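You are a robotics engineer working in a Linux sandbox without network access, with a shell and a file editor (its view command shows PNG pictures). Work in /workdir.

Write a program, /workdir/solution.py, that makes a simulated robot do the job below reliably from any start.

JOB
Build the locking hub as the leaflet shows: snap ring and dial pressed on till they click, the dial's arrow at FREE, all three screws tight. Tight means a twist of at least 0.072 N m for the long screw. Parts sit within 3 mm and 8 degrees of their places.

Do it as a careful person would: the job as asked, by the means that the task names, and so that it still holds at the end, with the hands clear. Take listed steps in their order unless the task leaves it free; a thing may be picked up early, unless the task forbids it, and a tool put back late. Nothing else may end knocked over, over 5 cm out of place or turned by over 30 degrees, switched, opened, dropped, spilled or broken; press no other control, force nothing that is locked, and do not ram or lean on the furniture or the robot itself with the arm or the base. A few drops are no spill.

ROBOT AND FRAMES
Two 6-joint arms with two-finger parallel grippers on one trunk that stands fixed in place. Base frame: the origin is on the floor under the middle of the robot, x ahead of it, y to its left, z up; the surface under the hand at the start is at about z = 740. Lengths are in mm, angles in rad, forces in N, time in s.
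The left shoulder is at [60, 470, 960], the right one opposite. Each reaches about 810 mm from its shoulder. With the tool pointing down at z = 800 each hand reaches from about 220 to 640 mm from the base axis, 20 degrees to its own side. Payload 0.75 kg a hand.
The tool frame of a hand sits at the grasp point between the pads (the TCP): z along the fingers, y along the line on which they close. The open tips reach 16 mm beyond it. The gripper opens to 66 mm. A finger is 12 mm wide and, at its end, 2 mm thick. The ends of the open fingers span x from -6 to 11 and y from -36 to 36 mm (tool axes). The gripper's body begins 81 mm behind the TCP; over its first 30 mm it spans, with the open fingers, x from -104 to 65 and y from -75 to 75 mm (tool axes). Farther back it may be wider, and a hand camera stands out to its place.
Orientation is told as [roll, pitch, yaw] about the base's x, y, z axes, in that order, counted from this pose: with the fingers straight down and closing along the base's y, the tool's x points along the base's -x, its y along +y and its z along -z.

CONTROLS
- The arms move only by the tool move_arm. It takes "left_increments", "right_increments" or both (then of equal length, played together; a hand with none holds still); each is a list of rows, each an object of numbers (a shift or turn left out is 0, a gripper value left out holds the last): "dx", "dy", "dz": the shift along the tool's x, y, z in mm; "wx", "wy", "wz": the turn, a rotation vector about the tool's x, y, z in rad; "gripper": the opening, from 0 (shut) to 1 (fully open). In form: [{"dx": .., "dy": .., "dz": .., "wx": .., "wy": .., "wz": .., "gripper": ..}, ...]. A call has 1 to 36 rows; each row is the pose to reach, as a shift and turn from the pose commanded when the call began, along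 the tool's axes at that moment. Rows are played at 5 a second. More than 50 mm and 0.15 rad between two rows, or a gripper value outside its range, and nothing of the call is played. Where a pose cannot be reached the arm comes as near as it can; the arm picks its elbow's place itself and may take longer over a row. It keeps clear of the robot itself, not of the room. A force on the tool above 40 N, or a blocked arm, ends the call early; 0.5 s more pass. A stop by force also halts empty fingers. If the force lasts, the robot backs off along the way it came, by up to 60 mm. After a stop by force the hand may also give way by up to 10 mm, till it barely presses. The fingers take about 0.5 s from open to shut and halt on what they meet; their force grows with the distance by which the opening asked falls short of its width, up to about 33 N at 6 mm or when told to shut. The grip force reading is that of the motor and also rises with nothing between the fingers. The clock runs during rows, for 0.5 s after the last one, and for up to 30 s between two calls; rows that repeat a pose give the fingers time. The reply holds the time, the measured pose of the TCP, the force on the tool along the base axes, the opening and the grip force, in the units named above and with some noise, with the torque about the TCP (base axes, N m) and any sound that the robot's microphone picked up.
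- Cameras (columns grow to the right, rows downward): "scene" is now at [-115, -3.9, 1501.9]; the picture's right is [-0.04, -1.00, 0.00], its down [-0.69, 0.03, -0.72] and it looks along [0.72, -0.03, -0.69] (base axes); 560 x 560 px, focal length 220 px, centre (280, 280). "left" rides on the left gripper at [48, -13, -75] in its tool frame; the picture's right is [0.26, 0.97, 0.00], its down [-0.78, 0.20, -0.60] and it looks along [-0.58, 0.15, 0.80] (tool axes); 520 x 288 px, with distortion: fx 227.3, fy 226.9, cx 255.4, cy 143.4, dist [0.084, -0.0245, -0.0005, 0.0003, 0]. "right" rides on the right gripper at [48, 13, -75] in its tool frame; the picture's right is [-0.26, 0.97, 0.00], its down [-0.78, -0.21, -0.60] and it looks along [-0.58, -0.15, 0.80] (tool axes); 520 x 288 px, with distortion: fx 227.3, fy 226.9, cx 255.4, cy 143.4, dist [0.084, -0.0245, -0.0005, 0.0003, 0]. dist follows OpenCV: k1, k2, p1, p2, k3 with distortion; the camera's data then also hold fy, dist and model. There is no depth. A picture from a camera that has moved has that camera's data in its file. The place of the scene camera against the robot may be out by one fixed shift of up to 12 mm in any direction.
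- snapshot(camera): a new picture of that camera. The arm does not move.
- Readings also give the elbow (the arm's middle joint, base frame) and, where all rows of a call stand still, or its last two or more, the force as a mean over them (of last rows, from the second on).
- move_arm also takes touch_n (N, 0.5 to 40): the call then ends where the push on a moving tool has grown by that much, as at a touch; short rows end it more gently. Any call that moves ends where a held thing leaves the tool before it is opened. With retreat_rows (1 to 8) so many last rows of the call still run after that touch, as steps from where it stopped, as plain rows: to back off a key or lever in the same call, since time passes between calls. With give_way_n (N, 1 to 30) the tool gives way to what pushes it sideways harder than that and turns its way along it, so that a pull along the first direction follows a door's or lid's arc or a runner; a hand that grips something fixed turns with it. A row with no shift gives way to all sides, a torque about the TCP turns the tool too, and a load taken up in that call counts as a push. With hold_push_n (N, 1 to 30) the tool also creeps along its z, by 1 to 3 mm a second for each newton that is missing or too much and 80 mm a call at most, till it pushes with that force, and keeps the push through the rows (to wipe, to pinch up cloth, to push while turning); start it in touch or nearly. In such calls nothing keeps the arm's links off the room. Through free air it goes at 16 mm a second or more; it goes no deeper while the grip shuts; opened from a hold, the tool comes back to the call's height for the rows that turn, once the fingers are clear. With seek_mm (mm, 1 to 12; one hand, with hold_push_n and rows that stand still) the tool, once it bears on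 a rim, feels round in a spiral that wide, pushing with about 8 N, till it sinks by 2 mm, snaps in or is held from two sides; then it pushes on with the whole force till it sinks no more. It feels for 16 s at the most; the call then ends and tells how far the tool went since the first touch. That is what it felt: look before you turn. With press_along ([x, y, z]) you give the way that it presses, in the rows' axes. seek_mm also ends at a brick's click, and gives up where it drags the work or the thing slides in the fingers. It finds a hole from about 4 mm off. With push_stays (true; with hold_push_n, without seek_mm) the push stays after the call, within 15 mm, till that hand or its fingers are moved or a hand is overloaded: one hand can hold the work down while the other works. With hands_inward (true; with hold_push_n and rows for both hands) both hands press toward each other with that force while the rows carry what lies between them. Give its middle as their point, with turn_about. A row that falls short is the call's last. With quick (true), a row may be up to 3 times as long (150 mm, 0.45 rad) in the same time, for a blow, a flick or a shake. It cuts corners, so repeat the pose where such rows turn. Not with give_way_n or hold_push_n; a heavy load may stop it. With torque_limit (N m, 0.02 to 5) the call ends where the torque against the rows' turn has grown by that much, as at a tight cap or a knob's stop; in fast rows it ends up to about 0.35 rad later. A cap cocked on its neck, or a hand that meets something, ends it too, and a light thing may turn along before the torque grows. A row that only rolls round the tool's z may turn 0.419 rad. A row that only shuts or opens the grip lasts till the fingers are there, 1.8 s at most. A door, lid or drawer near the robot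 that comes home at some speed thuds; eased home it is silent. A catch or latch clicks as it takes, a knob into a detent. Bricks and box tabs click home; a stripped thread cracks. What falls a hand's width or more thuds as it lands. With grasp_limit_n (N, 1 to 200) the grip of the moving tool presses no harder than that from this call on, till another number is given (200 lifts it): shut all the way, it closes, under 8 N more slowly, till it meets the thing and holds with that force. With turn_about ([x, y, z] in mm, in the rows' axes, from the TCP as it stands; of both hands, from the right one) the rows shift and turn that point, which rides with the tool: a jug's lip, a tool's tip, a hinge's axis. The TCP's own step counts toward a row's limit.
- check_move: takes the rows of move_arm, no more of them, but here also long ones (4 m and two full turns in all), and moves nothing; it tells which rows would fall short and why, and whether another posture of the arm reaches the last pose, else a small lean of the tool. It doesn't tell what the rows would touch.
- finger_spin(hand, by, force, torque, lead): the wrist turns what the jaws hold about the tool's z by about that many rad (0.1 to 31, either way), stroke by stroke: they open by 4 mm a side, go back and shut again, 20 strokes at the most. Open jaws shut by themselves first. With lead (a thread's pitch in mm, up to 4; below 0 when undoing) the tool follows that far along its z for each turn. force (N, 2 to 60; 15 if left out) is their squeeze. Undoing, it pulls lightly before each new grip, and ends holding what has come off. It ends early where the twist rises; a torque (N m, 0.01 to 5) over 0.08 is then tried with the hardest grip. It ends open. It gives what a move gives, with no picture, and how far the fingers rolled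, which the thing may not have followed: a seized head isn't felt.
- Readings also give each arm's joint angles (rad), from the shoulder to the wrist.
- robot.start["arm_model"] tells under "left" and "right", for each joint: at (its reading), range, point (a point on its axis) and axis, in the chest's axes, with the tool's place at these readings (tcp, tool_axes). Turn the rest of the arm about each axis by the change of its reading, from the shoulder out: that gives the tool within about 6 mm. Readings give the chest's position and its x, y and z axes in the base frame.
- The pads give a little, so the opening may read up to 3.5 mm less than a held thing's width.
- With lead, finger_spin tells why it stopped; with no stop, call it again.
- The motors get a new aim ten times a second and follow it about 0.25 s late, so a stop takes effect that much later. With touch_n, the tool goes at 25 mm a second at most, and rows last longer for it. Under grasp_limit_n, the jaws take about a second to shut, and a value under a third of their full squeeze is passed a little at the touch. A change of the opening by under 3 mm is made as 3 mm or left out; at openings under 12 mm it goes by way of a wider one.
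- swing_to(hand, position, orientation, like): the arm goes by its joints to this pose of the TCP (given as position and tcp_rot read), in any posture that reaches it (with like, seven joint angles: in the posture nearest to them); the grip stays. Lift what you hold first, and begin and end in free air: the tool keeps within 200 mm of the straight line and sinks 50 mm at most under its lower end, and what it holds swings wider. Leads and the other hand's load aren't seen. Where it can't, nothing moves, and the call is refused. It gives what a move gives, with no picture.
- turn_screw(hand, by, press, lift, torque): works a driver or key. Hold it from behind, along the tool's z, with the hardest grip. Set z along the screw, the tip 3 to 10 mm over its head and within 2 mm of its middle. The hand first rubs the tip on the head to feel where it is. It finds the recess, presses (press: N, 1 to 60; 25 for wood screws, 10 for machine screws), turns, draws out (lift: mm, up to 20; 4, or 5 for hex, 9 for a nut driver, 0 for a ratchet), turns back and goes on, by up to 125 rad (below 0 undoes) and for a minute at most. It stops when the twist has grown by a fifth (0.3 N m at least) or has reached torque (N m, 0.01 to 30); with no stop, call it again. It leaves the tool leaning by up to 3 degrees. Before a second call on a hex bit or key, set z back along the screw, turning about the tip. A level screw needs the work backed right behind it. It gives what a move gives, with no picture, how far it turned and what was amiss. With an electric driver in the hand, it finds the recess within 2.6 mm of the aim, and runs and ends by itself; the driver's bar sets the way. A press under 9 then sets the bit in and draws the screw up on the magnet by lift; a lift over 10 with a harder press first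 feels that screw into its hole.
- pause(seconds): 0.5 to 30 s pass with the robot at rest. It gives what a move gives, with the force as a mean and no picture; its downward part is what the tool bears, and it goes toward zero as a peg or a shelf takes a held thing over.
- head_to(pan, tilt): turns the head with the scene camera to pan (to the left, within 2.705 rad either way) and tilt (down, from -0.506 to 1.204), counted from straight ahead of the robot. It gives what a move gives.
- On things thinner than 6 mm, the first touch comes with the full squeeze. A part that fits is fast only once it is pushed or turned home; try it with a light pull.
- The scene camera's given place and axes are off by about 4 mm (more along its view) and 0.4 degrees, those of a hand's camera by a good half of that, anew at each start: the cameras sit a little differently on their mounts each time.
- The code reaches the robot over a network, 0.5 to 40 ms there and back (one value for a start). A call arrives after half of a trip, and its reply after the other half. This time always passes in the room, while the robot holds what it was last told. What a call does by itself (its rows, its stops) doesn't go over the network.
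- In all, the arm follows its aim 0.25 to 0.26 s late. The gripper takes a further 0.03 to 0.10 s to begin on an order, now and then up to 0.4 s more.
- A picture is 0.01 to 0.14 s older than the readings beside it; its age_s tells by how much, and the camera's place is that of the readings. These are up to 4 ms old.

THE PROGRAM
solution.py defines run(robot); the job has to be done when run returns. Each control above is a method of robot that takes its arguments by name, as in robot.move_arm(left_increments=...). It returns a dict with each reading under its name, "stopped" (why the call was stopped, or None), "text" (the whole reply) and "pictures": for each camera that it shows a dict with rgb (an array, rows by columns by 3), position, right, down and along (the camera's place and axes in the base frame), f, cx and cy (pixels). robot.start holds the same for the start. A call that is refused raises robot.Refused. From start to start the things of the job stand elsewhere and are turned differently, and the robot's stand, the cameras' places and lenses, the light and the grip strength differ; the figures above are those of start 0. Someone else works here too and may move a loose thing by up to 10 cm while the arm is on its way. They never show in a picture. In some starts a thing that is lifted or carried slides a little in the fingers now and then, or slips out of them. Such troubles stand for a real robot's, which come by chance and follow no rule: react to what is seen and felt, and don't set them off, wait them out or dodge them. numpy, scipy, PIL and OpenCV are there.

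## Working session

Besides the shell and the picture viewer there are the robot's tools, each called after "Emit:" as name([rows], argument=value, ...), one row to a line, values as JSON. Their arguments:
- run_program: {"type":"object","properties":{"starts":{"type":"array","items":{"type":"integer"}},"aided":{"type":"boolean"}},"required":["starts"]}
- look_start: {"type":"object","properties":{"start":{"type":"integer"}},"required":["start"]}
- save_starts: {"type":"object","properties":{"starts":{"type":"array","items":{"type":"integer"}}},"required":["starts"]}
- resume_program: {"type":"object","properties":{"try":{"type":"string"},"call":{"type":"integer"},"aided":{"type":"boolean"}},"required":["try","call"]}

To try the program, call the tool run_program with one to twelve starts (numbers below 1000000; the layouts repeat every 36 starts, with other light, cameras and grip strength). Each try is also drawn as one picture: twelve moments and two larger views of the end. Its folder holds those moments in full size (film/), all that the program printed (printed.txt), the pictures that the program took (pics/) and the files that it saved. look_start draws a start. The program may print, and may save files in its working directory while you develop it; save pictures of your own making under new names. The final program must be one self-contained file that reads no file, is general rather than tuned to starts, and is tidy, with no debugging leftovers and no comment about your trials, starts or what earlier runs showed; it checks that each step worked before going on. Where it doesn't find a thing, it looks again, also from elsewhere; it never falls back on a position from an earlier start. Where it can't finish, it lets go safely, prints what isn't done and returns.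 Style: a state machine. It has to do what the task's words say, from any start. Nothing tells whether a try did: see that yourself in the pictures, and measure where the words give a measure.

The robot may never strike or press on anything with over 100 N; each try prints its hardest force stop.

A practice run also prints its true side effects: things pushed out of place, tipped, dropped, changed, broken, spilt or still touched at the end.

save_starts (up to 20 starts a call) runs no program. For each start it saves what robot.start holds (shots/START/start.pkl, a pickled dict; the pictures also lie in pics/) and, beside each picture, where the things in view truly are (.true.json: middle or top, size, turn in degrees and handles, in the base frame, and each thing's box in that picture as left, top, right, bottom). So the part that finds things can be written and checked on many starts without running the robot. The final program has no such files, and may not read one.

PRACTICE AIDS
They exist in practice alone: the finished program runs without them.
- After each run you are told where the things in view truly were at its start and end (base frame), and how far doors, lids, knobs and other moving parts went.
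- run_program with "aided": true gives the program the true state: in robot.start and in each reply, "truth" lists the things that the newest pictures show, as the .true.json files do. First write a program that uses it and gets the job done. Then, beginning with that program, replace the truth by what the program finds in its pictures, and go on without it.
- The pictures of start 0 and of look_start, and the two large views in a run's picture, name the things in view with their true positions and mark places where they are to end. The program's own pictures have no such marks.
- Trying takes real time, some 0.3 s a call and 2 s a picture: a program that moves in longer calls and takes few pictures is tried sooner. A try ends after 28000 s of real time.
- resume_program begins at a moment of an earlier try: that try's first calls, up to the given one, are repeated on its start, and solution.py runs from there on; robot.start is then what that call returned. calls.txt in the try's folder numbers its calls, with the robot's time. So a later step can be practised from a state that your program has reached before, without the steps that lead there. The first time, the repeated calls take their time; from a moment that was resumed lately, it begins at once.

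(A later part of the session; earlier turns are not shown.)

```bash
cd /workdir; cat src/h_work.py
```

```text
# ---------------------------------------------------------------- the bench

OFFSET_DOUBT = np.array([0.03, 0.015, 0.02, 0.035, 0.04, 0.035, 8.0, 8.0, 5.0])
SIGHTING_DOUBT = [0.25, 0.25, 0.3, 0.003, 0.003, 0.002]
SURE, SEEN, FAINT, UNSEEN = 0.72, 0.55, 0.44, 0.33
ROOM = 22.0
TRUNK = block(np.eye(4), 886.0, half=(166, 800))
TABLE_TOP = block(pose([500, 0, 0]), TABLE, half=(900, 900))
HEAD_ROOM = block(pose([500, 0, 0]), 840.0, half=(900, 900))
FINGER_GAP = 17.0
OVER_COVER = 55.0
SHOVE_STEP, SHOVE_GAP = 4.0, 8.0
CELL = 3.0
GRID = np.stack(np.meshgrid(np.arange(170, 900, CELL), np.arange(-760, 760, CELL), TABLE, indexing="ij"), -1)[:, :, 0]


def cell_of(T):
    """The index of the grid's point that lies nearest under a pose."""
    return abs(GRID[:, 0, 0] - T[0, 3]).argmin(), abs(GRID[0, :, 1] - T[1, 3]).argmin()


def keep_turn(part, T, like):
    """Of the poses in which a part looks just as at T, the one that is turned most like another."""
    turn = yaw_of(inv(T) @ like)
    return T @ pose(R=rot_z(turn - wrap(turn, part.period) if part.period else turn))


def towed(T, point, shift):
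    """Where a round part that stands on its rim ends up when a point of it is drawn by a level shift."""
    for _ in range(8):
        side = np.cross(UP, T[:3, :3] @ point) / 45.0
        step = np.linalg.solve(np.eye(3) + np.outer(side, side), shift * [1, 1, 0] / 8)
        T = pose(T[:3, 3] + step, rot_z(side @ step / 45.0) @ T[:3, :3])
    return T


class Hold:
    """A part in a hand, with its pose in the tool's frame."""

    def __init__(self, part, pose, width):
        self.part, self.pose, self.width = part, pose, width

    def nose(self):
        return (self.pose @ self.part.nose)[:3, 3]


class Move:
    """How a part is taken next, and where to: to a place on the table, or, with none, to the hub at some turn.

    With a `shift`, it is not taken, but shoved by that much.
    """

    def __init__(self, worth, arm, grip, turn=0.0, place=None, dragged=False, shift=None):
        self.worth, self.arm, self.grip, self.turn, self.place, self.dragged = worth, arm, grip, turn, place, dragged
        self.shift, self.axes = shift, None


NO_MOVE = Move(-9.0, None, None)


def best_move(moves):
    return max(moves, key=lambda move: move.worth, default=NO_MOVE)


class Bench:
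    """What is known of the bench and of the arms' errors, and the ways that the hands can take over it."""

    def __init__(self, robot):
        left, right = self.arms = [Arm(robot, "left"), Arm(robot, "right")]
        left.partner, right.partner = right, left
        self.parts, self.driver, self.fitted = list_parts(), make_driver(), []
        self.base, self.sightings = Thing(BASE, None), []
        self.floors, self.holders, self.tall = [], {}, [HEAD_ROOM]
        self.tabletop, self.margin = None, None
        self.setbacks, self.chance = 0, np.random.default_rng(0)

    def loose(self):
        return [part for part in (*self.parts, self.driver) if part not in self.fitted]

    def whim(self, shape=()):
        """Something to add to the worth of choices, so that after a setback another one gets its turn."""
        return self.chance.normal(0, min(0.06 * self.setbacks, 0.25), shape)

    # -- room

    def outline(self, part, shrink=0.0):
        hull = part.hull(part.pose)
        middle = hull.mean(0)
        if lying(part.pose):
            along = rot_z(np.arctan2(part.pose[1, 2], part.pose[0, 2]))
            return block(pose(middle, along), hull[:, 2].max(), half=(part.height / 2, part.radius))
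        return block(pose(middle), hull[:, 2].max() - shrink, np.hypot(*(hull - middle)[:, :2].T).max() - shrink)

    def surroundings(self, without=None):
        """All that the hands have to keep clear of, but for the hub."""
        loose = [part for part in self.loose() if part is not without and part.pose is not None]
        return [TABLE_TOP, TRUNK, *self.floors, *self.holders.values(), *self.tall, *map(self.outline, loose)]

    def hub(self, shrink=0.0):
        """The hub as far as it is built."""
        if self.base.pose is None:
            return []
        T = self.base.pose
        blocks = [block(T, FLANGE - 18, half=(59, 71)), block(T, FLANGE - shrink, 48), block(T, FLANGE + 33 - shrink, 9)]
        for part in self.fitted:
            steps = [block(part.pose, part.pose[2, 3] + top + 0.5 - shrink, radius) for *_, radius, _, _, top in CAM.tubes]
            blocks += steps if part.shape is CAM else [self.outline(part, shrink)]
        return blocks

    def blocks(self, without=None):
        return self.surroundings(without) + self.hub()

    def grounds(self):
        """What a part could rest on."""
        plate = block(self.base.pose, FLANGE - 22, half=(59, 71))
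        return np.array([TABLE_TOP, *self.floors, plate, block(self.base.pose, FLANGE, 48)])

    def grounded(self, part):
        """A part's pose, moved onto what it rests on if it was measured a little over or under that."""
        hull, grounds = part.hull(part.pose), self.grounds()
        lowest = hull[hull[:, 2].argmin()]
        place = lowest if part.leans(part.pose) else hull.mean(0)
        rises = grounds[gaps(np.r_[place[:2], TABLE - 1], grounds) < 0, 6] - lowest[2]
        rise = min(rises[rises > rises.max() - 7], key=abs)
        return shifted(part.pose, UP * rise) if -7 < rise < 10 and part is not self.driver else part.pose

    def routes(self, arm, T, opening):
        """Paths to a pose: those with room enough, from the lowest on, and at last the roomiest."""
        points, blocks = bulk(arm, opening or 0.0), self.blocks(arm.held and arm.held.part)

        def room(poses):
            return np.minimum(clearance(poses, points, blocks), apart(poses, points, arm.partner) - 10.0).min()

        tight, routes = min(ROOM, room(np.array([arm.tool, T])) + 5.0), []
        for detour, levels in (([], (0, *range(810, 1021, 30))), ([arm.rest], (0, 900, 990))):
            for level in levels:
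                stops = [arm.raised(arm.tool, level), *detour, arm.raised(T, level)]
                across = [q for a, b in zip(stops, stops[1:]) for q in arm.joint_path(arm.joints(a), arm.joints(b))]
                path = arm.line_path(arm.tool, stops[0], 25.0) + across + arm.line_path(stops[-1], T, 20.0)
                routes.append((min(room(np.array([arm.true_pose(q) for q in across])), ROOM if level or detour else tight), path))
                if routes[-1][0] >= ROOM:
                    yield path
                    if level > 880:
                        break
        yield max(routes, key=lambda route: route[0])[1]

    def travel(self, arm, goals, opening=None):
        """Takes a hand, over everything on the way, to a pose or to the first of some poses that it can get to."""
        blocks, first = self.blocks(arm.held and arm.held.part), None
        if not len(goals):
            raise Trouble("there is no room for the hand")
        for T in np.reshape(goals, (-1, 4, 4))[:10]:
            narrow = arm.held or clearance(T, bulk(arm, opening or 0.0), blocks) < ROOM - 5.0
            near = arm.raised(T, T[2, 3] + 20.0) if narrow else T
            paths = self.routes(arm, near, opening)
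            first = first or (T, narrow, next(self.routes(arm, near, opening)))
            path = next(filter(arm.can_follow, paths), None)
            if path:
                break
        else:
            T, narrow, path = first
            say('  NO CHECKED WAY')
        stopped = arm.follow(path, opening)
        if stopped == OUT_OF_REACH or narrow and not stopped:
            stopped = norm(arm.miss(T, PINCH)) > 60.0 or arm.line(T, 8.0)
        if stopped and (stopped != OUT_OF_REACH or norm(arm.miss(T, PINCH)) > 12.0):
            raise Trouble("the hand was stopped on its way")
        return T

    def park(self, arm):
        self.travel(arm, arm.rest)

    def use(self, arm):
        """Clears the other hand out of this one's way."""
        other = arm.partner
        if other.tool[1, 3] * -other.sign < 370 or other.tool[2, 3] < 940:
            self.park(other)

    # -- the hub, and the arms' errors

    def landmarks(self):
        """What the hub is known by in a picture, and the rest of it."""
        marks = [part for part in self.fitted if part.shape in (BODY, CLUTCH, CAM, COVER)]
        return [self.base, *marks], [part for part in self.fitted if part not in marks]

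    def locate(self, arm, picture, q, span, sigmas, hiding=()):
        """Finds the hub in a picture taken with joints q, and takes that into the estimate of the arms' errors."""
        marks, rest = self.landmarks()
        doubts = {picture: doubt(sigmas, picture, self.base.pose)}
        found = peaks(BASE, picture, [self.base.pose], span, 4, self.fitted)
        starts = [self.base.pose @ inv(T) @ picture.pose for T in found]
        fit = max((Fit(marks, [picture], doubts, (8, 5, 3, 2), {picture: start}, hiding=[*rest, *hiding])
                   for start in starts), key=Fit.score)
        say('  hub', arm.side, 'pic', picture.index, 'score %.2f' % fit.score(), untwist(inv(self.base.pose) @ picture.pose @ inv(fit.poses[picture]) @ self.base.pose) * DEG)
        note(fit)
        if fit.score() < SEEN:
            return None
        picture.pose = fit.poses[picture]
        covariance = 0.3 * fit.covariance(picture) + doubt(SIGHTING_DOUBT, picture, self.base.pose)
        self.sightings.append((arm, q, inv(picture.pose) @ self.base.pose, np.linalg.inv(np.linalg.cholesky(covariance))))
        return picture.pose

    def calibrate(self, base_doubt=1e-3):
        """Finds the arms' errors, and the base's place if that is in doubt, from all sightings of the hub."""
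        base = np.r_[self.base.pose[:2, 3], yaw_of(self.base.pose)]
        scale, believed = np.r_[OFFSET_DOUBT, OFFSET_DOUBT, base_doubt * np.array([1, 1, 0.01])], np.r_[np.zeros(18), base]

        def misses(x):
            self.base.pose = pose([x[18], x[19], FLANGE], rot_z(x[20]))
            for arm, offsets in zip(self.arms, (x[:9], x[9:18])):
                arm.offsets, arm.trim = offsets, np.eye(4)
            world = inv(self.base.pose)
            return np.concatenate([(x - believed) / scale] + [weight @ untwist(seen @ world @ arm.true_pose(q) @ arm.mount)
                                                              for arm, q, seen, weight in self.sightings])

        start = np.r_[self.arms[0].offsets, self.arms[1].offsets, base]
        left = misses(least_squares(misses, start, x_scale=scale, loss="soft_l1", f_scale=2.0, max_nfev=12).x)
        say('  calibrated', len(self.sightings), 'rms %.2f' % np.sqrt((left[21:] ** 2).mean()), *[arm.offsets * np.r_[[100] * 6, 1, 1, 1] for arm in self.arms], self.base.pose[:2, 3])
        for arm in self.arms:
            arm.set_trim(np.eye(4))

    # -- plans

    def free_spots(self, part, dragged):
        """Free places on the table that a part can be carried or dragged to: the roomiest near a few handy points."""
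        grid, blocks = self.tabletop, self.blocks(part)[1:]
        room = np.minimum(gaps(grid, blocks).min(1), self.margin - 25.0) - part.radius
        wishes = self.base.pose[:3, 3] * [1, 0, 1] + [[-150, y, 0] for y in (0, 90, -90, 220, -220, 380, -380)]
        merits = [np.minimum(room, 45) - 0.3 * np.linalg.norm(grid - wish, axis=1) - 1e6 * (room < 14) for wish in wishes]
        if dragged:
            way = part.pose[:3, 3] + np.linspace(0, 1, 24)[:, None, None] * (grid - part.pose[:3, 3])
            rooms = gaps(way, blocks).min(2) - part.radius
            barred = (rooms.min(0) < np.minimum(rooms[0] - 1.0, 7.0)) | (room < 10)
            merits = [np.minimum(room, 25) - np.linalg.norm(grid - arm.shoulder, axis=1) - 1e6 * barred
                      - cost * np.linalg.norm(grid - part.pose[:3, 3], axis=1) for arm in self.arms for cost in (0.2, 0.5, 0.7)]
        return [pose(grid[k]) for k in sorted({int(merit.argmax()) for merit in merits if merit.max() > -1e5})]

    def comfort(self, part, poses, lift, opening):
        """For each arm, how comfortable these poses are for the hand that takes a part."""
        outside, hub = self.surroundings(part), self.hub(1.5)
        return np.array([ease(arm, poses, lift, hand_points(opening), outside, hub) for arm in self.arms])

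    def route(self, part):
        """The first move of the best way to bring a part home: at once, or set down once or twice on the way."""
        grips, worth, lifts = all_grips(part)

        def turned(E):
            return np.array([np.roll(E, -k, 1) for k in range(len(HEADINGS))])

        def both(A, B, allowed=lifts):
            return np.where((np.minimum(A, B) >= 0) & allowed, np.minimum(A, B) + 0.15 * np.maximum(A, B) + worth, -9)

        def best(value, step=1, spot=None, dragged=False):
            value = value + self.whim(value.shape) / 2 + self.whim((2, 1, 1))
            k, side, heading, j = np.unravel_index(value.argmax(), value.shape)
            place = None if spot is None else spot @ TURNS[k]
            return Move(value.max(), self.arms[side], grips[heading, j], HEADINGS[k * step], place, dragged)

        here = self.comfort(part, part.pose @ grips, self.lift(part) + 5, part.opening)
        here = np.minimum(here, np.maximum(here - 1.2 * abs((part.pose @ grips)[..., 2, 1]), 0))
        step = max(1, round(part.period / HEADINGS[1]))
        homes = turned(self.comfort(part, self.goal(part, part.free) @ grips, part.entry - part.free + 25, part.span + 4))[::step]
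        moves = [best(both(here, homes), step)]
        if moves[0].worth < 1.5 and part.shape is not SCREW:
            slides = not lifts.all() and part.pose[2, 3] < TABLE + 4
            spots = [(spot, dragged) for dragged in (False, True)[:1 + slides] for spot in self.free_spots(part, dragged)]
            tables = [turned(self.comfort(part, spot @ grips, 30, part.opening)) for spot, _ in spots]
            last = [both(E, homes.max(0)).max((1, 2, 3)) for E in tables]
            slight = (abs(wrap(HEADINGS - yaw_of(part.pose))) < 0.6)[:, None, None, None]
            for (spot, dragged), E, end in zip(spots, tables, last):
                first = both(here, E, slight if dragged else lifts)
                further = [(E, end), max(zip(tables, last), key=lambda pair: pair[1].max())]
                later = np.array([max(np.minimum(both(A, B).max((1, 2, 3)), e).max() for B, e in further) for A in E])
                toil = dragged * norm((spot - part.pose)[:2, 3]) / 1000
                for cost, onward in ((0.35 + toil, end[:, None, None, None]), (0.7 + toil, later[:, None, None, None])):
                    moves.append(best(np.minimum(first, onward) + 0.1 * (first + onward - 4) - cost, 1, spot, dragged))
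        return best_move(moves)

    def raising(self, part, T):
        """The first move for a rod that lies at T: slantwise to the hub or to stand on the table, or else to lie handier."""
        grips, moves = lying_grips(part, T), []
        slantwise = grips[:, 2, 2] < -0.48

        def comfort(places, lift=30.0):
            return self.comfort(part, places[:, None] @ grips, lift, part.opening)

        def low(places):
            E = comfort(places)
            return E + 0.7 * (E >= 0)

        release = part.free + max(part.low - min(map(tips_height, grips[slantwise])), 0)
        homes = np.where(slantwise, comfort(self.goal(part, release) @ TURNS, part.entry - release + 25), -1)
        here, options = low(T[None]), [(0.0, [None] * len(TURNS), homes)]
        for spot in self.free_spots(part, False):
            places = np.array([part.laid(turn[:3, :3] @ T[:3, :3], spot[:3, 3]) for turn in TURNS])
            onward = np.minimum(low(places), homes.max(1, keepdims=True)).max((0, 2))
            options.append((0.7, places, np.minimum(low(places), onward[:, None])))
            if part.shape is PIN:
                options.append((0.4, spot @ TURNS, np.where(slantwise, comfort(spot @ TURNS), -1)))
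        for cost, places, E in options:
            value = np.where(np.minimum(here, E) >= 0, np.minimum(here, E) + 0.15 * (here + E - 4), -9) - cost
            value += 0.6 * -grips[:, 2, 2] * slantwise + self.whim(value.shape) / 2
            side, k, j = np.unravel_index(value.argmax(), value.shape)
            moves.append(Move(value.max(), self.arms[side], grips[j], HEADINGS[k], places[k]))
        return best_move(moves)

    def tight_route(self, pin):
        """For a pin that stands close beside something: the best move with the fingers a little off its axis."""
        T, blocks, middle = pin.pose, self.blocks(pin)[1:], apply(pin.pose, UP * pin.low)
        _, away = best_of((gaps(middle + polar(4.0, angle), blocks).min(), polar(1.0, angle)) for angle in HEADINGS)
        pin.pose = shifted(T, away * (3.0 + np.clip(pin.radius + 1.0 - gaps(middle, blocks).min(), 0, 5)))
        move, pin.pose = self.route(pin), T
        move.grip = shifted(move.grip, 3.0 * away @ T[:3, :3])
        return move

    def shove_along(self, part, way, hole):
        """The longest and handiest shove along a direction that the shut fingertips can give: by a hole, or from the side."""
        middle, points, others = part.hull(part.pose).mean(0), hand_points(0.0), self.blocks(part)
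        points[len(points) - len(BODY_POINTS):, 3] += 4.0
        steps, moves = np.outer(np.arange(0, 90, SHOVE_STEP), way), []
        track = np.array([towed(part.pose, hole, step) for step in steps])
        rooms = gaps(middle + track[:, :3, 3] - part.pose[:3, 3], others[1:]).min(1) - part.radius
        most, leans = first_of(rooms < min(rooms[0] - 2.0, 6.0)), LEANS[5::2] if hole.any() else LEANS[1::2]
        tips = apply(part.pose, hole) if hole.any() else middle + UP * (0.8 - part.radius if lying(part.pose) else 0.2 * part.height)
        for arm, turn, lean in product(self.arms, np.arange(-0.6, 0.61, 0.15), leans if most > 6 else []):
            poses = np.tile(pinch_pose(tips, arm.azimuth(middle) + turn, lean), (len(steps), 1, 1))
            back = 0 if hole.any() else (clearance(shifted(poses, -steps), points, [self.outline(part)]) > 6.0).argmax()
            poses = shifted(poses, steps - steps[back])[:most]
            comfort = ease(arm, poses, 20, points, others, self.hub())
            count = first_of(comfort < 0)
            if count > 6:
                moves.append(Move(count / 10 + comfort[:count].mean() - lean, arm, inv(part.pose) @ poses[0],
                                  place=track[count - 1 - 2 * bool(back)], shift=steps[count - 1]))
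        return best_move(moves)

    def remoteness(self, part):
        """For the grid, how far a part would be from a shoulder: out of easy reach, by the way round what stands between."""
        reach = np.min([np.hypot(*(GRID - arm.shoulder)[..., :2].T).T for arm in self.arms], 0)
        toll = 12.0 * (gaps(GRID, self.blocks(part)[1:]).min(-1) < part.radius + 4.0)
        way, steps = reach + 3.0 * np.maximum(reach - 590.0, 0), CELL * np.hypot(*np.mgrid[-2:3, -2:3])
        for _ in range(70):
            way = np.minimum(way, ndimage.grey_erosion(way, structure=-steps) + toll)
        return way

    def foreseen(self, part):
        """The bench as it will be when a part's turn has come."""
        bench, turn = copy(self), self.parts.index(part)
        bench.parts, bench.fitted = self.parts[turn:], list(self.fitted)
        for other in map(copy, self.parts[len(self.fitted):turn]):
            other.pose = self.goal(other, other.seat)
            bench.fitted.append(other)
        return bench

    def shoving(self, part, tries=3):
        """For a part that no hand can take: the shove that leaves it best placed, if any leaves it better placed.

        Of the best few, one is preferred after which it can be taken or shoved on.
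        """
        start, remoteness, bench, moves = part.pose, self.remoteness(part), self.foreseen(part), []
        holes = [place + UP * (part.height - 2.0) for place in (0, *SCREW_PLACES)] if part.shape is COVER else [np.zeros(3)]
        for angle in HEADINGS[::2]:
            move = best_move(self.shove_along(part, polar(1.0, angle), hole) for hole in holes)
            if move.arm:
                part.pose = move.place
                onward = bench.raising(part, part.pose) if lying(start) else bench.route(part)
                worth, gain, part.pose = onward.worth, remoteness[cell_of(start)] - remoteness[cell_of(move.place)], start
                move.worth = max(worth, -0.8) + 0.1 * move.worth + gain / 200
                if worth > -1 or gain > 10:
                    moves.append((-move.worth, (move, worth > -1)))
        for move, enough in ranked(moves)[:tries]:
            part.pose = move.place
            leads_on, part.pose = enough or self.shoving(part, 0).arm, start
            if leads_on:
                return move
        return best_move(move for _, (move, _) in moves)

    def way_down(self, arm, grip):
        """The handiest place at which the held part can be stood on the table with this grip."""
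        part, moves = arm.held.part, []
        for spot in self.free_spots(part, False):
            comfort = ease(arm, spot @ TURNS @ grip, 30, hand_points(part.opening), self.surroundings(), self.hub())
            moves.append(Move(comfort.max() + self.whim(), arm, grip, 0.0, spot @ TURNS[comfort.argmax()]))
        return best_move(moves)

    def finger_stroke(self, screw):
        """The hand and the poses with which the fingers turn a screw farthest in one stroke."""
        T = self.goal(screw, OVER_COVER - screw.low)
        points, blocks = hand_points(FINGER_GAP), self.surroundings()
        strokes = [(arm, lean, longest_arc(arm, swing(arm, T, grip_pose(screw, 0, lean)), points, blocks, 4.0))
                   for arm in self.arms for lean in LEANS[2:]]
        arm, _, poses = max(strokes, key=lambda stroke: min(SWING_STEP * len(stroke[2]), 2.0) - stroke[1] + self.whim())
        say('  stroke', arm.side, 'lean', _, 'span', round(np.degrees(SWING_STEP * len(poses))))
        return arm, poses[max(len(poses) // 2 - 18, 0):][:36]

    def driver_grip(self, screws):
        """The grip on the driver with which it is likeliest to get these screws tight."""
        driver, blocks, moves = self.driver, self.surroundings(self.driver), []
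        for arm in self.arms:
            for lean in np.arange(0.3, 1.16, 0.05):
                grips = np.array([grip_pose(driver, heading, lean) for heading in HEADINGS])
                comfort = ease(arm, driver.pose @ grips, 50, hand_points(driver.opening), blocks, self.hub())
                arcs = [longest_arc(arm, swing(arm, self.goal(screw, driver.entry), grips[0], driver.give),
                                    hand_points(driver.span), blocks, 2.0) for screw in screws]
                for grip, value in zip(grips[comfort > 0], comfort[comfort > 0]):
                    odds = [screw.prospect(arc @ inv(grip))[0] for screw, arc in zip(screws, arcs)]
                    worth = sum(odds) + max(odds) + 0.9 * min(value, 1.7) - 0.15 * lean - (lean > 1.0) * 0.3
                    moves.append(Move(worth + self.whim() / 6, arm, grip))
        return best_move(moves)

    def driver_arc(self, arm, screw):
        """The poses through which the held driver can sweep clockwise on a screw."""
        poses = swing(arm, self.goal(screw, self.driver.entry), inv(arm.held.pose), self.driver.give)
        return longest_arc(arm, poses, hand_points(arm.width), self.surroundings(), -1.0) @ arm.held.pose

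    def cover_handle(self, arm, cover):
        """The screw hole by which, and the tool's axes with which, the shut fingertips can best turn the cover.

        The hole that lies square to the lugs tips the cover least.
        """
        options = []
        for place, lean in product(SCREW_PLACES, LEANS[5:]):
            hole = place + UP * cover.height
            poses = np.array([pinch_pose(apply(cover.pose, hole), heading, lean) for heading in HEADINGS])
            comfort = ease(arm, poses, 20, hand_points(0.0), self.surroundings(cover), self.hub())
            worth = comfort + 0.5 * abs(poses[:, :3, 1] @ unit(np.cross(UP, place))) - 0.5 * lean - abs(place[1]) / 25
            options += [(value + self.whim(), (hole, T[:3, :3])) for value, T in zip(worth, poses)]
        return best_of(options)[1]

    def lift(self, part):
        """How far a part must rise to be clear of what it stands in or on."""
        blocks = np.array(self.blocks(part))
        under = gaps(np.r_[part.pose[:2, 3], TABLE - 1], blocks) < 0
        return max(20.0, blocks[under, 6].max() + 8.0 - part.pose[2, 3])

    def goal(self, part, height, turn=0.0):
        """The pose of a part that is lined up with its mate, at a height over the flange."""
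        mate = next((other for other in self.fitted if other.shape is part.mate), self.base)
        frame = self.base.pose if mate is self.base else mate.pose @ inv(mate.home)
        place = apply(frame, [*part.home[:2, 3], part.entry])
        return pose([place[0], place[1], FLANGE + height], rot_z(yaw_of(self.base.pose) + turn))

    def vantage(self, arm, part, R):
        """Poses with about these axes from which the hand's camera sees a part a little from the side, the best first."""
        blocks, clutter, hull = self.blocks(), Clutter(self.blocks(part)), part.hull(part.pose)
        P = np.vstack([hull[1::2], 0.3 * hull[::2] + 0.7 * hull[1::2], 0.7 * hull[::2] + 0.3 * hull[1::2]])
        top, views = apply(part.pose, [0, 0, (0.5 if lying(part.pose) else 0.8) * part.height]), []
        for turn, nod, side, ahead in product((0, 0.5, -0.5), (0, 0.3, 0.55), (45, -45), (0, 14)):
            axes = rot_z(turn) @ R @ rot_y(nod)
            T = watch_pose(arm, axes, top + axes @ [-ahead, side, 0], 135 + part.radius, blocks)
            seen = np.mean([arm.sees(T, P + shift) for shift in 5 * np.vstack([np.eye(3), -np.eye(3)])], 0)
            seen = (seen * ~clutter.hides(P, apply(T, arm.mount[:3, 3]))).mean()
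            views.append((abs(turn) + 0.8 * nod + T[2, 3] / 100 - 4 * seen - 0.1 * min(arm.slack(T), 0) + 3 * self.whim(), T))
        return ranked(views)

    def views_down(self, arm, point):
        """Poses from which a hand's camera looks down on a point from close by, each with how far it is from plumb."""
        points, blocks, views = hand_points(OPENING), self.blocks(), []
        for heading, lean, ahead in product(HEADINGS[::2], np.arange(-1.0, 0.5, 0.1), (-18, 0, 18)):
            R, sight = tool_axes(heading, lean), np.array([ahead, 0.0, 38.0]) - arm.mount[:3, 3]
            T = pose(point - R @ (arm.mount[:3, 3] + sight), R)
            views.append((np.arccos(-unit(sight) @ R[2]) + 0.001 * abs(ahead) + self.whim() / 3, T))
        return [(cost, T) for cost, T in views if arm.slack(T) > 4 and clearance(T, points, blocks) > 8]

    def posts(self, arm, target, unlike=None):
        """Where the other hand can watch this one at work on a point, the best first; maybe unlike a camera's place."""
        eye, points, blocks = arm.partner, hand_points(OPENING)[::2, :3], self.blocks(arm.held and arm.held.part)
        hand = apply(arm.tool, points)
        hand, spindle, posts = np.vstack([hand, hand + UP * 50, hand - UP * 25]), [self.hub()[2]], []
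        off_centre = norm((target - self.base.pose[:3, 3])[:2]) > 8
        for distance in (200, 225, 250, 300):
            for turn, lean, T in viewpoints(eye, (target + self.base.pose[:3, 3]) / 2, distance, blocks):
                room, ray = cdist(apply(T, points), hand).min(), unit(apply(T, eye.mount[:3, 3]) - target)
                crosswise = abs(unit(ray[:2]) @ arm.tool[:2, 1])
                hidden = off_centre and gaps(target + ray * np.arange(15, 60, 5)[:, None], spindle).min() < 8
                worth = min(room, 62) / 10 + 2 * crosswise - 2 * hidden - 2 * abs(lean - 0.45) - 0.4 * abs(turn) - distance / 80
                if unlike is not None:
                    worth += 8 * min(norm(ray - unit(unlike - target)), 0.7)
                posts.append((3 * self.whim() - worth, T))
        return ranked(posts)
```

```bash
cd /workdir; cat src/i_survey.py
```

```text
# ---------------------------------------------------------------- finding things

FAR_VIEWS = [(0.0, 0.0, 210), (-0.8, 0.3, 210), (0.8, 0.3, 210), (0.0, 0.45, 300)]
NEAR_VIEWS = [(0.0, 0.6, 150), (-0.8, 0.3, 150), (0.8, 0.3, 150)]
OVERLOOKS = [(200, 560, 0.25), (200, 490, 0.8), (200, 350, 0.25), (200, 210, 0.25), (200, 70, 0.8), (200, 70, 0.25),
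             (330, 70, -0.3), (400, 140, -0.3), (470, 210, -0.3), (470, 140, 0.8), (470, 280, 0.8), (470, 350, -0.3),
             (470, 420, -0.3), (470, 490, -0.3), (330, 490, -0.3), (330, 350, -0.3)]
TILE = 20
FAR_OFF = np.array([1.5, 1.5, 1.5, 0.006, 0.006, 0.006])
RESTING = np.array([6.0, 6.0, 3.0, 0.012, 0.012, 0.15])
IN_HOLDER = np.array([6.0, 6.0, 3.0, 0.04, 0.04, 0.03])
LEANING = np.array([6.0, 6.0, 4.0, 0.1, 0.1, 0.15])
TILTS = [rot_exp(polar(tilt, a)) for tilt in (0.22, 0.48) for a in np.arange(8) * np.pi / 4]


def view_worth(picture, P):
    """How well a picture shows these points: best from near and from above, and not at all if they are hidden."""
    ray = picture.pose[:3, 3] - P
    distance = np.linalg.norm(ray, axis=-1)
    return picture.clear(picture.project(P)) * (ray[..., 2] / distance) * np.minimum(300.0 / distance, 1.3) ** 2


def best_views(pictures, P, count=3, hiding=()):
    """The few pictures that show some points best and well; one at least."""
    views = []
    for picture in pictures:
        worth = view_worth(picture, P)
        for other in hiding if worth.any() else ():
            worth = worth * (1 - 0.7 * other.shape.hides(P, picture.pose[:3, 3]))
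        views.append((-worth.mean() * (worth > 0).mean() * (worth.max() > 0.15), picture))
    return ranked(views)[:np.clip(sum(cost < -0.03 for cost, _ in views), 1, count)]


def table_colour(pictures, middle):
    """The commonest colour of the table round a point, as one camera sees it."""
    P = GRID[::4, ::4][np.linalg.norm((GRID[::4, ::4] - middle) / [200, 450, 1e3], np.inf, -1) < 1]
    worth = np.array([view_worth(picture, P) for picture in pictures])
    tones = np.array([sample(picture.tones, picture.project(P[None]))[0] for picture in pictures])
    tones = tones[worth.argmax(0), np.arange(len(P))][worth.max(0) > 0.2]
    alike = cdist(*[tones - 0.8 * (tones @ LIGHT)[:, None]] * 2) < 4.0
    return np.median(tones[alike[alike.sum(1).argmax()]], 0)


def table_maps(pictures, middle):
    """Tells for the grid where it has the colour of the table round a point, where that of wood, and where edges show.

    From here on, the pictures' tones count from the table's.
    """
    usual = {side: table_colour([picture for picture in pictures if picture.side == side], middle) for side in ("left", "right")}
    worth = np.array([np.float32(view_worth(picture, GRID)) for picture in pictures])
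    good, votes = worth > np.maximum(0.5 * worth.max(0), 0.08), 0.0
    for picture, counts in zip(pictures, good):
        picture.tones -= usual[picture.side]
        change = ndimage.gaussian_filter(picture.tones, (0.8, 0.8, 0))
        light = change @ LIGHT
        alike = np.linalg.norm(change - light[..., None], axis=-1) < 5.5
        alike &= abs(light - np.median(np.append(light[alike], 0))) < 30.0
        edgy = np.hypot(*np.gradient(picture.blurred, axis=(0, 1))).max(-1) * (picture.blocked == 0) > 3.0
        marks = np.float32(np.dstack([alike, change @ BLUE < -28.0, ndimage.maximum_filter(edgy, 9)]))
        votes = votes + counts * np.moveaxis(sample(marks, picture.project(GRID)), -1, 0)
    return votes > np.array([0.6, 0.6, 0.45])[:, None, None] * good.sum(0)


def table_margin(bare):
    """How far the grid's points lie inside the table's edge."""
    patches, _ = ndimage.label(ndimage.binary_opening(bare, iterations=4))
    largest = patches == np.bincount(patches[patches > 0]).argmax()
    inside = cv2.fillConvexPoly(np.zeros(bare.shape, np.uint8), cv2.convexHull(cv2.findNonZero(np.uint8(largest))), 1)
    return CELL * ndimage.distance_transform_edt(np.pad(inside, 1))[1:-1, 1:-1]


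def footprint(mask, half, turns, allowed):
    """How well a mask over the grid fills a rectangle on the table, with none of it round about, and at which pose."""
    ticks = np.arange(-int(norm(half) / CELL) - 5, int(norm(half) / CELL) + 6) * CELL
    P, found = np.stack(np.meshgrid(ticks, ticks, -1e3, indexing="ij"), -1)[:, :, 0], []
    for turn in turns:
        depth = gaps(P, [block(pose(R=rot_z(turn)), 0.0, half=half)])[..., 0]
        inside, outside = (depth > -25) & (depth < -2), (depth > 2) & (depth < 12)
        value = allowed * cv2.filter2D(mask.astype(np.float32), -1, inside / inside.sum() - outside / outside.sum())
        found.append((value.max(), pose(GRID.reshape(-1, 3)[value.argmax()], rot_z(turn))))
    return best_of(found)


def likely_places(shape, attitudes, pictures, floor, wanted, count):
    """The poses over the wanted points of the grid at which a shape's outline lies best on the pictures' edges."""
    value = np.zeros((len(attitudes), 3, *wanted.shape))
    for row, column in product(range(0, wanted.shape[0], TILE), range(0, wanted.shape[1], TILE)):
        tile = np.s_[row:row + TILE, column:column + TILE]
        P = floor[tile][wanted[tile]]
        for (j, picture), (k, A) in product(enumerate(best_views(pictures, P) if len(P) else []), enumerate(attitudes)):
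            value[k, j][tile][wanted[tile]] = agreement(shape, picture, shifted(A, P.mean(0)), P - P.mean(0))
    value = np.sort(ndimage.maximum_filter(value, (1, 1, 3, 3)) + 0.1 * value, 1)
    value = 0.65 * value[:, 2] + 0.35 * value[:, 1]
    best = value.max(0) * wanted
    tops = np.argwhere((best == ndimage.maximum_filter(best, 9)) & (best > 0.15))
    return ranked((-best[i, j], shifted(attitudes[value[:, i, j].argmax()], floor[i, j])) for i, j in tops)[:count]


def rod_bonus(fit, rod):
    """What adds to a rod's score.

    Lying, it is not of wood, its edges end with it, and a screw's head is its lighter end. A pin that stands is dark.
    """
    views = {view: view.pose @ fit.between(view, rod) for view in fit.poses if isinstance(view, Picture)}
    axis = np.arange(3, 24, 3)[None, :, None] * UP
    tones = np.array([np.median(sample(view.tones, view.project(apply(T, axis)))[0], 0) for view, T in views.items()])
    if lying(fit.poses[rod]):
        length = rod.shape.tubes[0, 5] + 4.0
        onward = np.mean([agreement(rod.shape, view, T, np.outer([-length, length], T[:3, 2])) for view, T in views.items()], 0)
        ends = np.add.outer([0.0, length - 3.0], np.arange(-5, 6))[..., None] * UP
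        tip, head = np.mean([(sample(view.tones, view.project(apply(T, ends))) @ LIGHT).max(1) for view, T in views.items()], 0)
        heading = (rod.shape is SCREW) * np.clip((head - tip) / 150.0, -0.15, 0.05)
        return heading - 0.25 * np.mean(tones @ BLUE < -15.0) - max(onward.max() - 0.12, 0)
    return (rod.shape is PIN) * (0.35 * np.mean(abs(tones @ LIGHT + 52.0) < 16.0) - 0.2)


def confirm(shape, pictures, guesses, span, sigmas, period=0.0, hiding=()):
    """The score and the pose of a shape near some guesses, by the pictures that show that place best."""
    outline, count = shape.outline(1e3 * UP + 300.0), 5 if shape is PIN else 3
    views, found = best_views(pictures, apply(guesses[0], outline[::5, :3]), count, hiding), []
    for start in spots(shape, views[:1], guesses, span, sigmas, period, 3 + len(guesses) // 4, hiding)[:4] + guesses[:1]:
        thing = Thing(shape, start)
        doubts = {thing: doubt(sigmas, thing, pose(start[:3, 3])), **{view: doubt(FAR_OFF, view, start) for view in views}}
        fit = Fit([thing], views, doubts, (4, 2), hiding=hiding)
        found.append((fit.score(least=0.4 * count * len(outline)) + rod_bonus(fit, thing), fit.poses[thing]))
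    return best_of(found)


def spot_leaning(part, picture, place, span, hiding=()):
    """The score and the pose of a part that leans some way or other, with its lowest point about as high as a place."""
    return spot(part.shape, [picture], [part.laid(R, place) for R in TILTS], span, LEANING, part.period, 10, hiding)


class Survey(Bench):
    """Finds the base, the parts and what they stand on, in pictures from the hands' cameras."""

    def __init__(self, robot):
        super().__init__(robot)
        self.area, self.stores = None, {}

    def overlook(self, arm, x, y, heading=0.25):
        """A picture from high over a place on the arm's side of the table; after a setback, from a little elsewhere."""
        T = pose([x + abs(120 * self.whim()), -arm.sign * (y + abs(200 * self.whim())), 965], tool_axes(heading * arm.sign, 0))
        self.use(arm)
        self.travel(arm, arm.leant(T, arm.mount[:3, 3]), OPENING)
        return arm.look(arm.partner)

    def find_base(self):
        """Looks for the base from over the table, from one place after another; tells which arm saw it."""
        for (x, y), arm in product(((220, 130), (360, 130), (300, 320)), self.arms):
            picture = self.overlook(arm, x, y)
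            guesses = [pose([x + 210, -arm.sign * (y - 110), FLANGE], rot_z(turn)) for turn in (0, 0.09, -0.09)]
            score, found = spot(BASE, [picture], guesses, 160, [15, 15, 15, 0.07, 0.07, 0.1], tries=10)
            say('base pic', picture.index, 'score %.2f' % score, untwist(found) * DEG)
            if score > SEEN:
                self.base.pose, self.sightings = pose([*found[:2, 3], FLANGE], rot_z(yaw_of(found))), []
                return arm
        raise Trouble("the base is not found")

    def gauge(self, arm, wishes, base_doubt=1e-3):
        """Measures an arm's errors by looking at the base from several sides; gives the pictures."""
        self.use(arm)
        pictures = []
        for wish in wishes:
            known = any(hand is arm for hand, *_ in self.sightings)
            views = [(abs(np.array([turn, lean, distance]) - wish) @ [1, 2, 0.012] + self.whim(), T)
                     for distance in range(150, 331, 30)
                     for turn, lean, T in viewpoints(arm, self.base.pose[:3, 3], distance, self.blocks())]
            self.travel(arm, ranked(views), OPENING)
            span, sigmas = (16, [6, 6, 6, 0.04, 0.04, 0.04]) if known else (60, [20, 20, 15, 0.08, 0.08, 0.1])
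            pictures.append(arm.look(arm.partner))
            self.locate(arm, pictures[-1], arm.q, span, sigmas)
            self.calibrate(base_doubt)
        if sum(hand is arm for hand, *_ in self.sightings) < 3:
            raise Trouble("the base is not seen well")
        return pictures

    def survey(self):
        """Looks over the whole table, and finds what stands on it."""
        for arm in self.arms:
            arm.set_trim(np.eye(4))
        pictures = []
        for arm in self.arms:
            pictures += [self.overlook(arm, *place) for place in OVERLOOKS] + self.gauge(arm, FAR_VIEWS[1:3])
        bare, wood, edgy = table_maps(pictures, self.base.pose[:3, 3])
        if not self.find_fixtures(pictures, bare, wood) and not self.floors:
            raise Trouble("the board and the screws' holder are not found")
        self.find_parts(pictures, edgy, bare)

    def find_fixtures(self, pictures, bare, wood):
        """Finds the table's edge, the board, the screws' holder and the leaflet; tells whether it did."""
        margin, turns, sigmas = table_margin(bare), np.arange(-1.55, 1.6, 0.05), [10, 10, 2, 0.005, 0.005, 0.05]
        _, guess = footprint(wood & (margin > 0), (75, 100), turns, margin > 50)
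        first, board = best_of(confirm(BOARD, pictures, [guess @ pose(R=rot_z(turn))], 16, sigmas) for turn in (0, np.pi))
        beside = gaps(GRID, [block(board, FLANGE, half=(75, 100))])[..., 0] > 10
        _, guess = footprint(wood & beside & (margin > 0), (30, 70), turns, margin > 50)
        second, holder = confirm(HOLDER, pictures, [guess @ pose(R=rot_z(turn)) for turn in (0, 0.08, -0.08)], 25, sigmas)
        behind = (margin > 0) & (GRID[..., 0] > self.base.pose[0, 3] + 150)
        _, leaflet = footprint(~bare, (96, 210), np.arange(-0.5, 0.51, 0.04), behind)
        say('fixtures %.2f %.2f' % (first, second), *[np.r_[T[:3, 3], np.degrees(yaw_of(T))] for T in (board, holder, leaflet)])
        self.found = board, holder, leaflet
        if min(first, second) < SEEN:
            return False
        board, holder = (pose([*T[:2, 3], TABLE], rot_z(yaw_of(T))) for T in (board, holder))
        self.stores = {WASHER: [board @ pose([-35, 10, 24])], SNAP_RING: [board @ pose([-40, -60, 24])],
                       PIN: [board @ pose([x, 69.6, 12]) for x in (-35.4, 35.4)],
                       SCREW: [holder @ pose([0, y, 12]) for y in (-40, 0, 40)]}
        self.floors = [block(board, TABLE + 12, half=(75, 100)), block(board @ pose([0, 70, 0]), TABLE + 18, half=(50, 14)),
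                       block(self.stores[WASHER][0], TABLE + 24, 11), block(self.stores[SNAP_RING][0], TABLE + 24, 8),
                       block(holder, TABLE + 12, half=(30, 70))]
        self.holders[SCREW] = block(holder, TABLE + 52, half=(15, 60))
        self.tall = [block(leaflet, TABLE + 53 * (k + 1), half=(105 - 17 * k, 230)) for k in range(5)]
        self.area, sparse = (margin > 10) & (GRID[..., 0] < 780), np.s_[::5, ::5]
        self.tabletop, self.margin = GRID[sparse][self.area[sparse]], margin[sparse][self.area[sparse]]
        return True

    def others(self, part):
        """What a part cannot stand in the midst of."""
        known = [other for other in (*self.parts, self.driver) if other.pose is not None and other is not part]
        holders = [holder for shape, holder in self.holders.items() if shape is not part.shape]
        return [block(self.base.pose, FLANGE + 33, 14), *self.tall, *holders, *map(self.outline, known)]

    def possible(self, part, T):
        hull = part.hull(T)
        if lying(T) and gaps(hull.mean(0), self.grounds()[1:]).min() < 1.5:
            return False
        on_hub = part.dropped and hull[:, 2].min() > FLANGE - 3
        return on_hub or gaps(np.r_[hull.mean(0)[:2], TABLE], self.others(part)).min() > 0.4 * part.radius

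    def in_store(self, part, T):
        return any(norm((T - store)[:3, 3]) < 9 and not lying(T) for store in self.stores.get(part.shape, []))

    def credit(self, part, T):
        """What adds to the score of a part's pose: that its store is there, less the times that it was doubted there."""
        return 0.15 * self.in_store(part, T) - 0.12 * sum(norm((part.hull(T).mean(0) - place)[:2]) < 10 for place in part.doubted)

    def weigh_up(self, part, pictures, guesses, floor):
        """The scores and the poses of a part near some guesses. Beside a step, it may lean on that."""
        hiding = [Clutter(self.blocks(part))]
        found = [confirm(part.shape, pictures, [T], 9, LEANING if part.leans(T) else RESTING, part.period, hiding) for T in guesses]
        found = [(score + self.credit(part, T), T) for score, T in found if self.possible(part, T)]
        for k, T in enumerate(ranked((-score, T) for score, T in found if score > 0.18)[:4]):
            place = part.hull(T).mean(0)
            heights = floor[np.hypot(*(floor - place)[..., :2].T).T < part.radius + 22][:, 2]
            if np.ptp(heights) > 0 and not part.rod and (k == 0 or best_of(found)[0] < SURE):
                guesses = [part.laid(R, [*place[:2], heights.min()]) for R in TILTS]
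                score, S = confirm(part.shape, pictures, guesses, 15, LEANING, part.period, hiding)
                found += [(score - 0.04, S)] * bool(part.leans(S) and self.possible(part, S))
        return found

    def seek_on_hub(self, part, pictures):
        """The scores and the poses of a part that may have fallen on the hub."""
        axes = part.attitudes()[-1] if part.rod else [np.eye(3), *TILTS]
        places = [self.base.pose[:3, 3] + UP * height for height in np.arange(part.entry, max(part.entry - 30, -3), -7.0)]
        return [confirm(part.shape, pictures, [part.laid(R, place) for R in axes], 48, LEANING, part.period) for place in places]

    def seek_streak(self, screw, pictures, marked, wanted, floor):
        """The scores and the poses of a screw that lies where a thin streak marks the bare table."""
        fill, T = footprint(marked, (37, 8), np.arange(24) * np.pi / 24, wanted & (floor[..., 2] < TABLE + 1))
        turns = yaw_of(T) + np.add.outer([0, np.pi], [-0.06, 0, 0.06]).ravel()
        guesses = [screw.laid(rot_z(turn) @ rot_y(np.pi / 2), T[:3, 3]) for turn in turns]
        say('  streak %.2f' % fill, T[:2, 3])
        return [(score + np.clip(fill - 0.3, 0, 0.3), S) for score, S in self.weigh_up(screw, pictures, guesses, floor)]

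    def follow_lead(self, part):
        """Takes a part to be at the next place at which it may have been seen."""
        part.leads = [T for T in part.leads if self.possible(part, T)]
        part.pose = part.leads.pop(0) if part.leads else None
        if part is self.driver and part.pose is not None:
            self.holders[DRIVER] = block(part.pose, TABLE + 40, 36)

    def doubt_place(self, part, gone=False):
        """Lets the other places at which a part may have been seen have their turn, and this one last or not at all."""
        part.doubted += [part.hull(part.pose).mean(0)] * part.rod
        if part.leads or gone:
            part.leads += [part.pose] * (not gone)
            self.follow_lead(part)

    def find_parts(self, pictures, edgy, bare):
        """Finds each loose part: where it was, or else, the large ones first, in its store or anywhere on the table."""
        to_edge = CELL * ndimage.distance_transform_edt(~edgy)
        floor = GRID + UP * np.max([(gaps(GRID - UP, [ground]) < 0) * (ground[6] - TABLE) for ground in self.grounds()], 0)
        for part in self.loose():
            score, T = best_of(self.weigh_up(part, pictures, [] if part.pose is None else [part.pose], floor))
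            if part.pose is not None: say(' expected', part.name, '%.2f' % score); part.score = score
            part.pose = T if score > SEEN else None
        for part in sorted((part for part in self.loose() if part.pose is None), key=lambda part: -part.radius):
            wanted = self.area & (to_edge < part.radius)
            for other in self.others(part):
                wanted &= gaps(GRID, [other])[..., 0] > 0.5 * part.radius
            found = self.weigh_up(part, pictures, self.stores.get(part.shape, []), floor)
            if part.shape is SCREW and best_of(found)[0] < SURE:
                found += self.seek_streak(part, pictures, edgy | ~bare, wanted, floor)
            for axes in part.attitudes()[part.shape is SCREW and part.dropped:]:
                if best_of(found)[0] < SURE:
                    attitudes = [part.laid(R, np.zeros(3)) for R in axes]
                    places = likely_places(part.shape, attitudes, pictures, floor, wanted, 6 + len(axes))
                    found += self.weigh_up(part, pictures, places, floor)
            if part.dropped and best_of(found)[0] < SURE:
                found += self.seek_on_hub(part, pictures)
            part.leads, least = [], max(UNSEEN, best_of(found)[0] - 0.25)
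            for T in ranked((-score, T) for score, T in found if score > least):
                if len(part.leads) < 5 and all(norm((T - lead)[:2, 3]) > 12 for lead in part.leads):
                    part.leads.append(T)
            if best_of(found)[0] > SEEN:
                self.follow_lead(part)
            part.score = best_of(found)[0]; say(' sought', part.name, '%.2f' % part.score, len(part.leads), None if part.pose is None else (np.round(part.pose[:3, 3]), round(np.degrees(tilt_of(part.pose)))), '' if part.pose is None else truth_of(self, part, part.pose))
        for part in self.loose():
            if part.pose is None:
                self.follow_lead(part)
```

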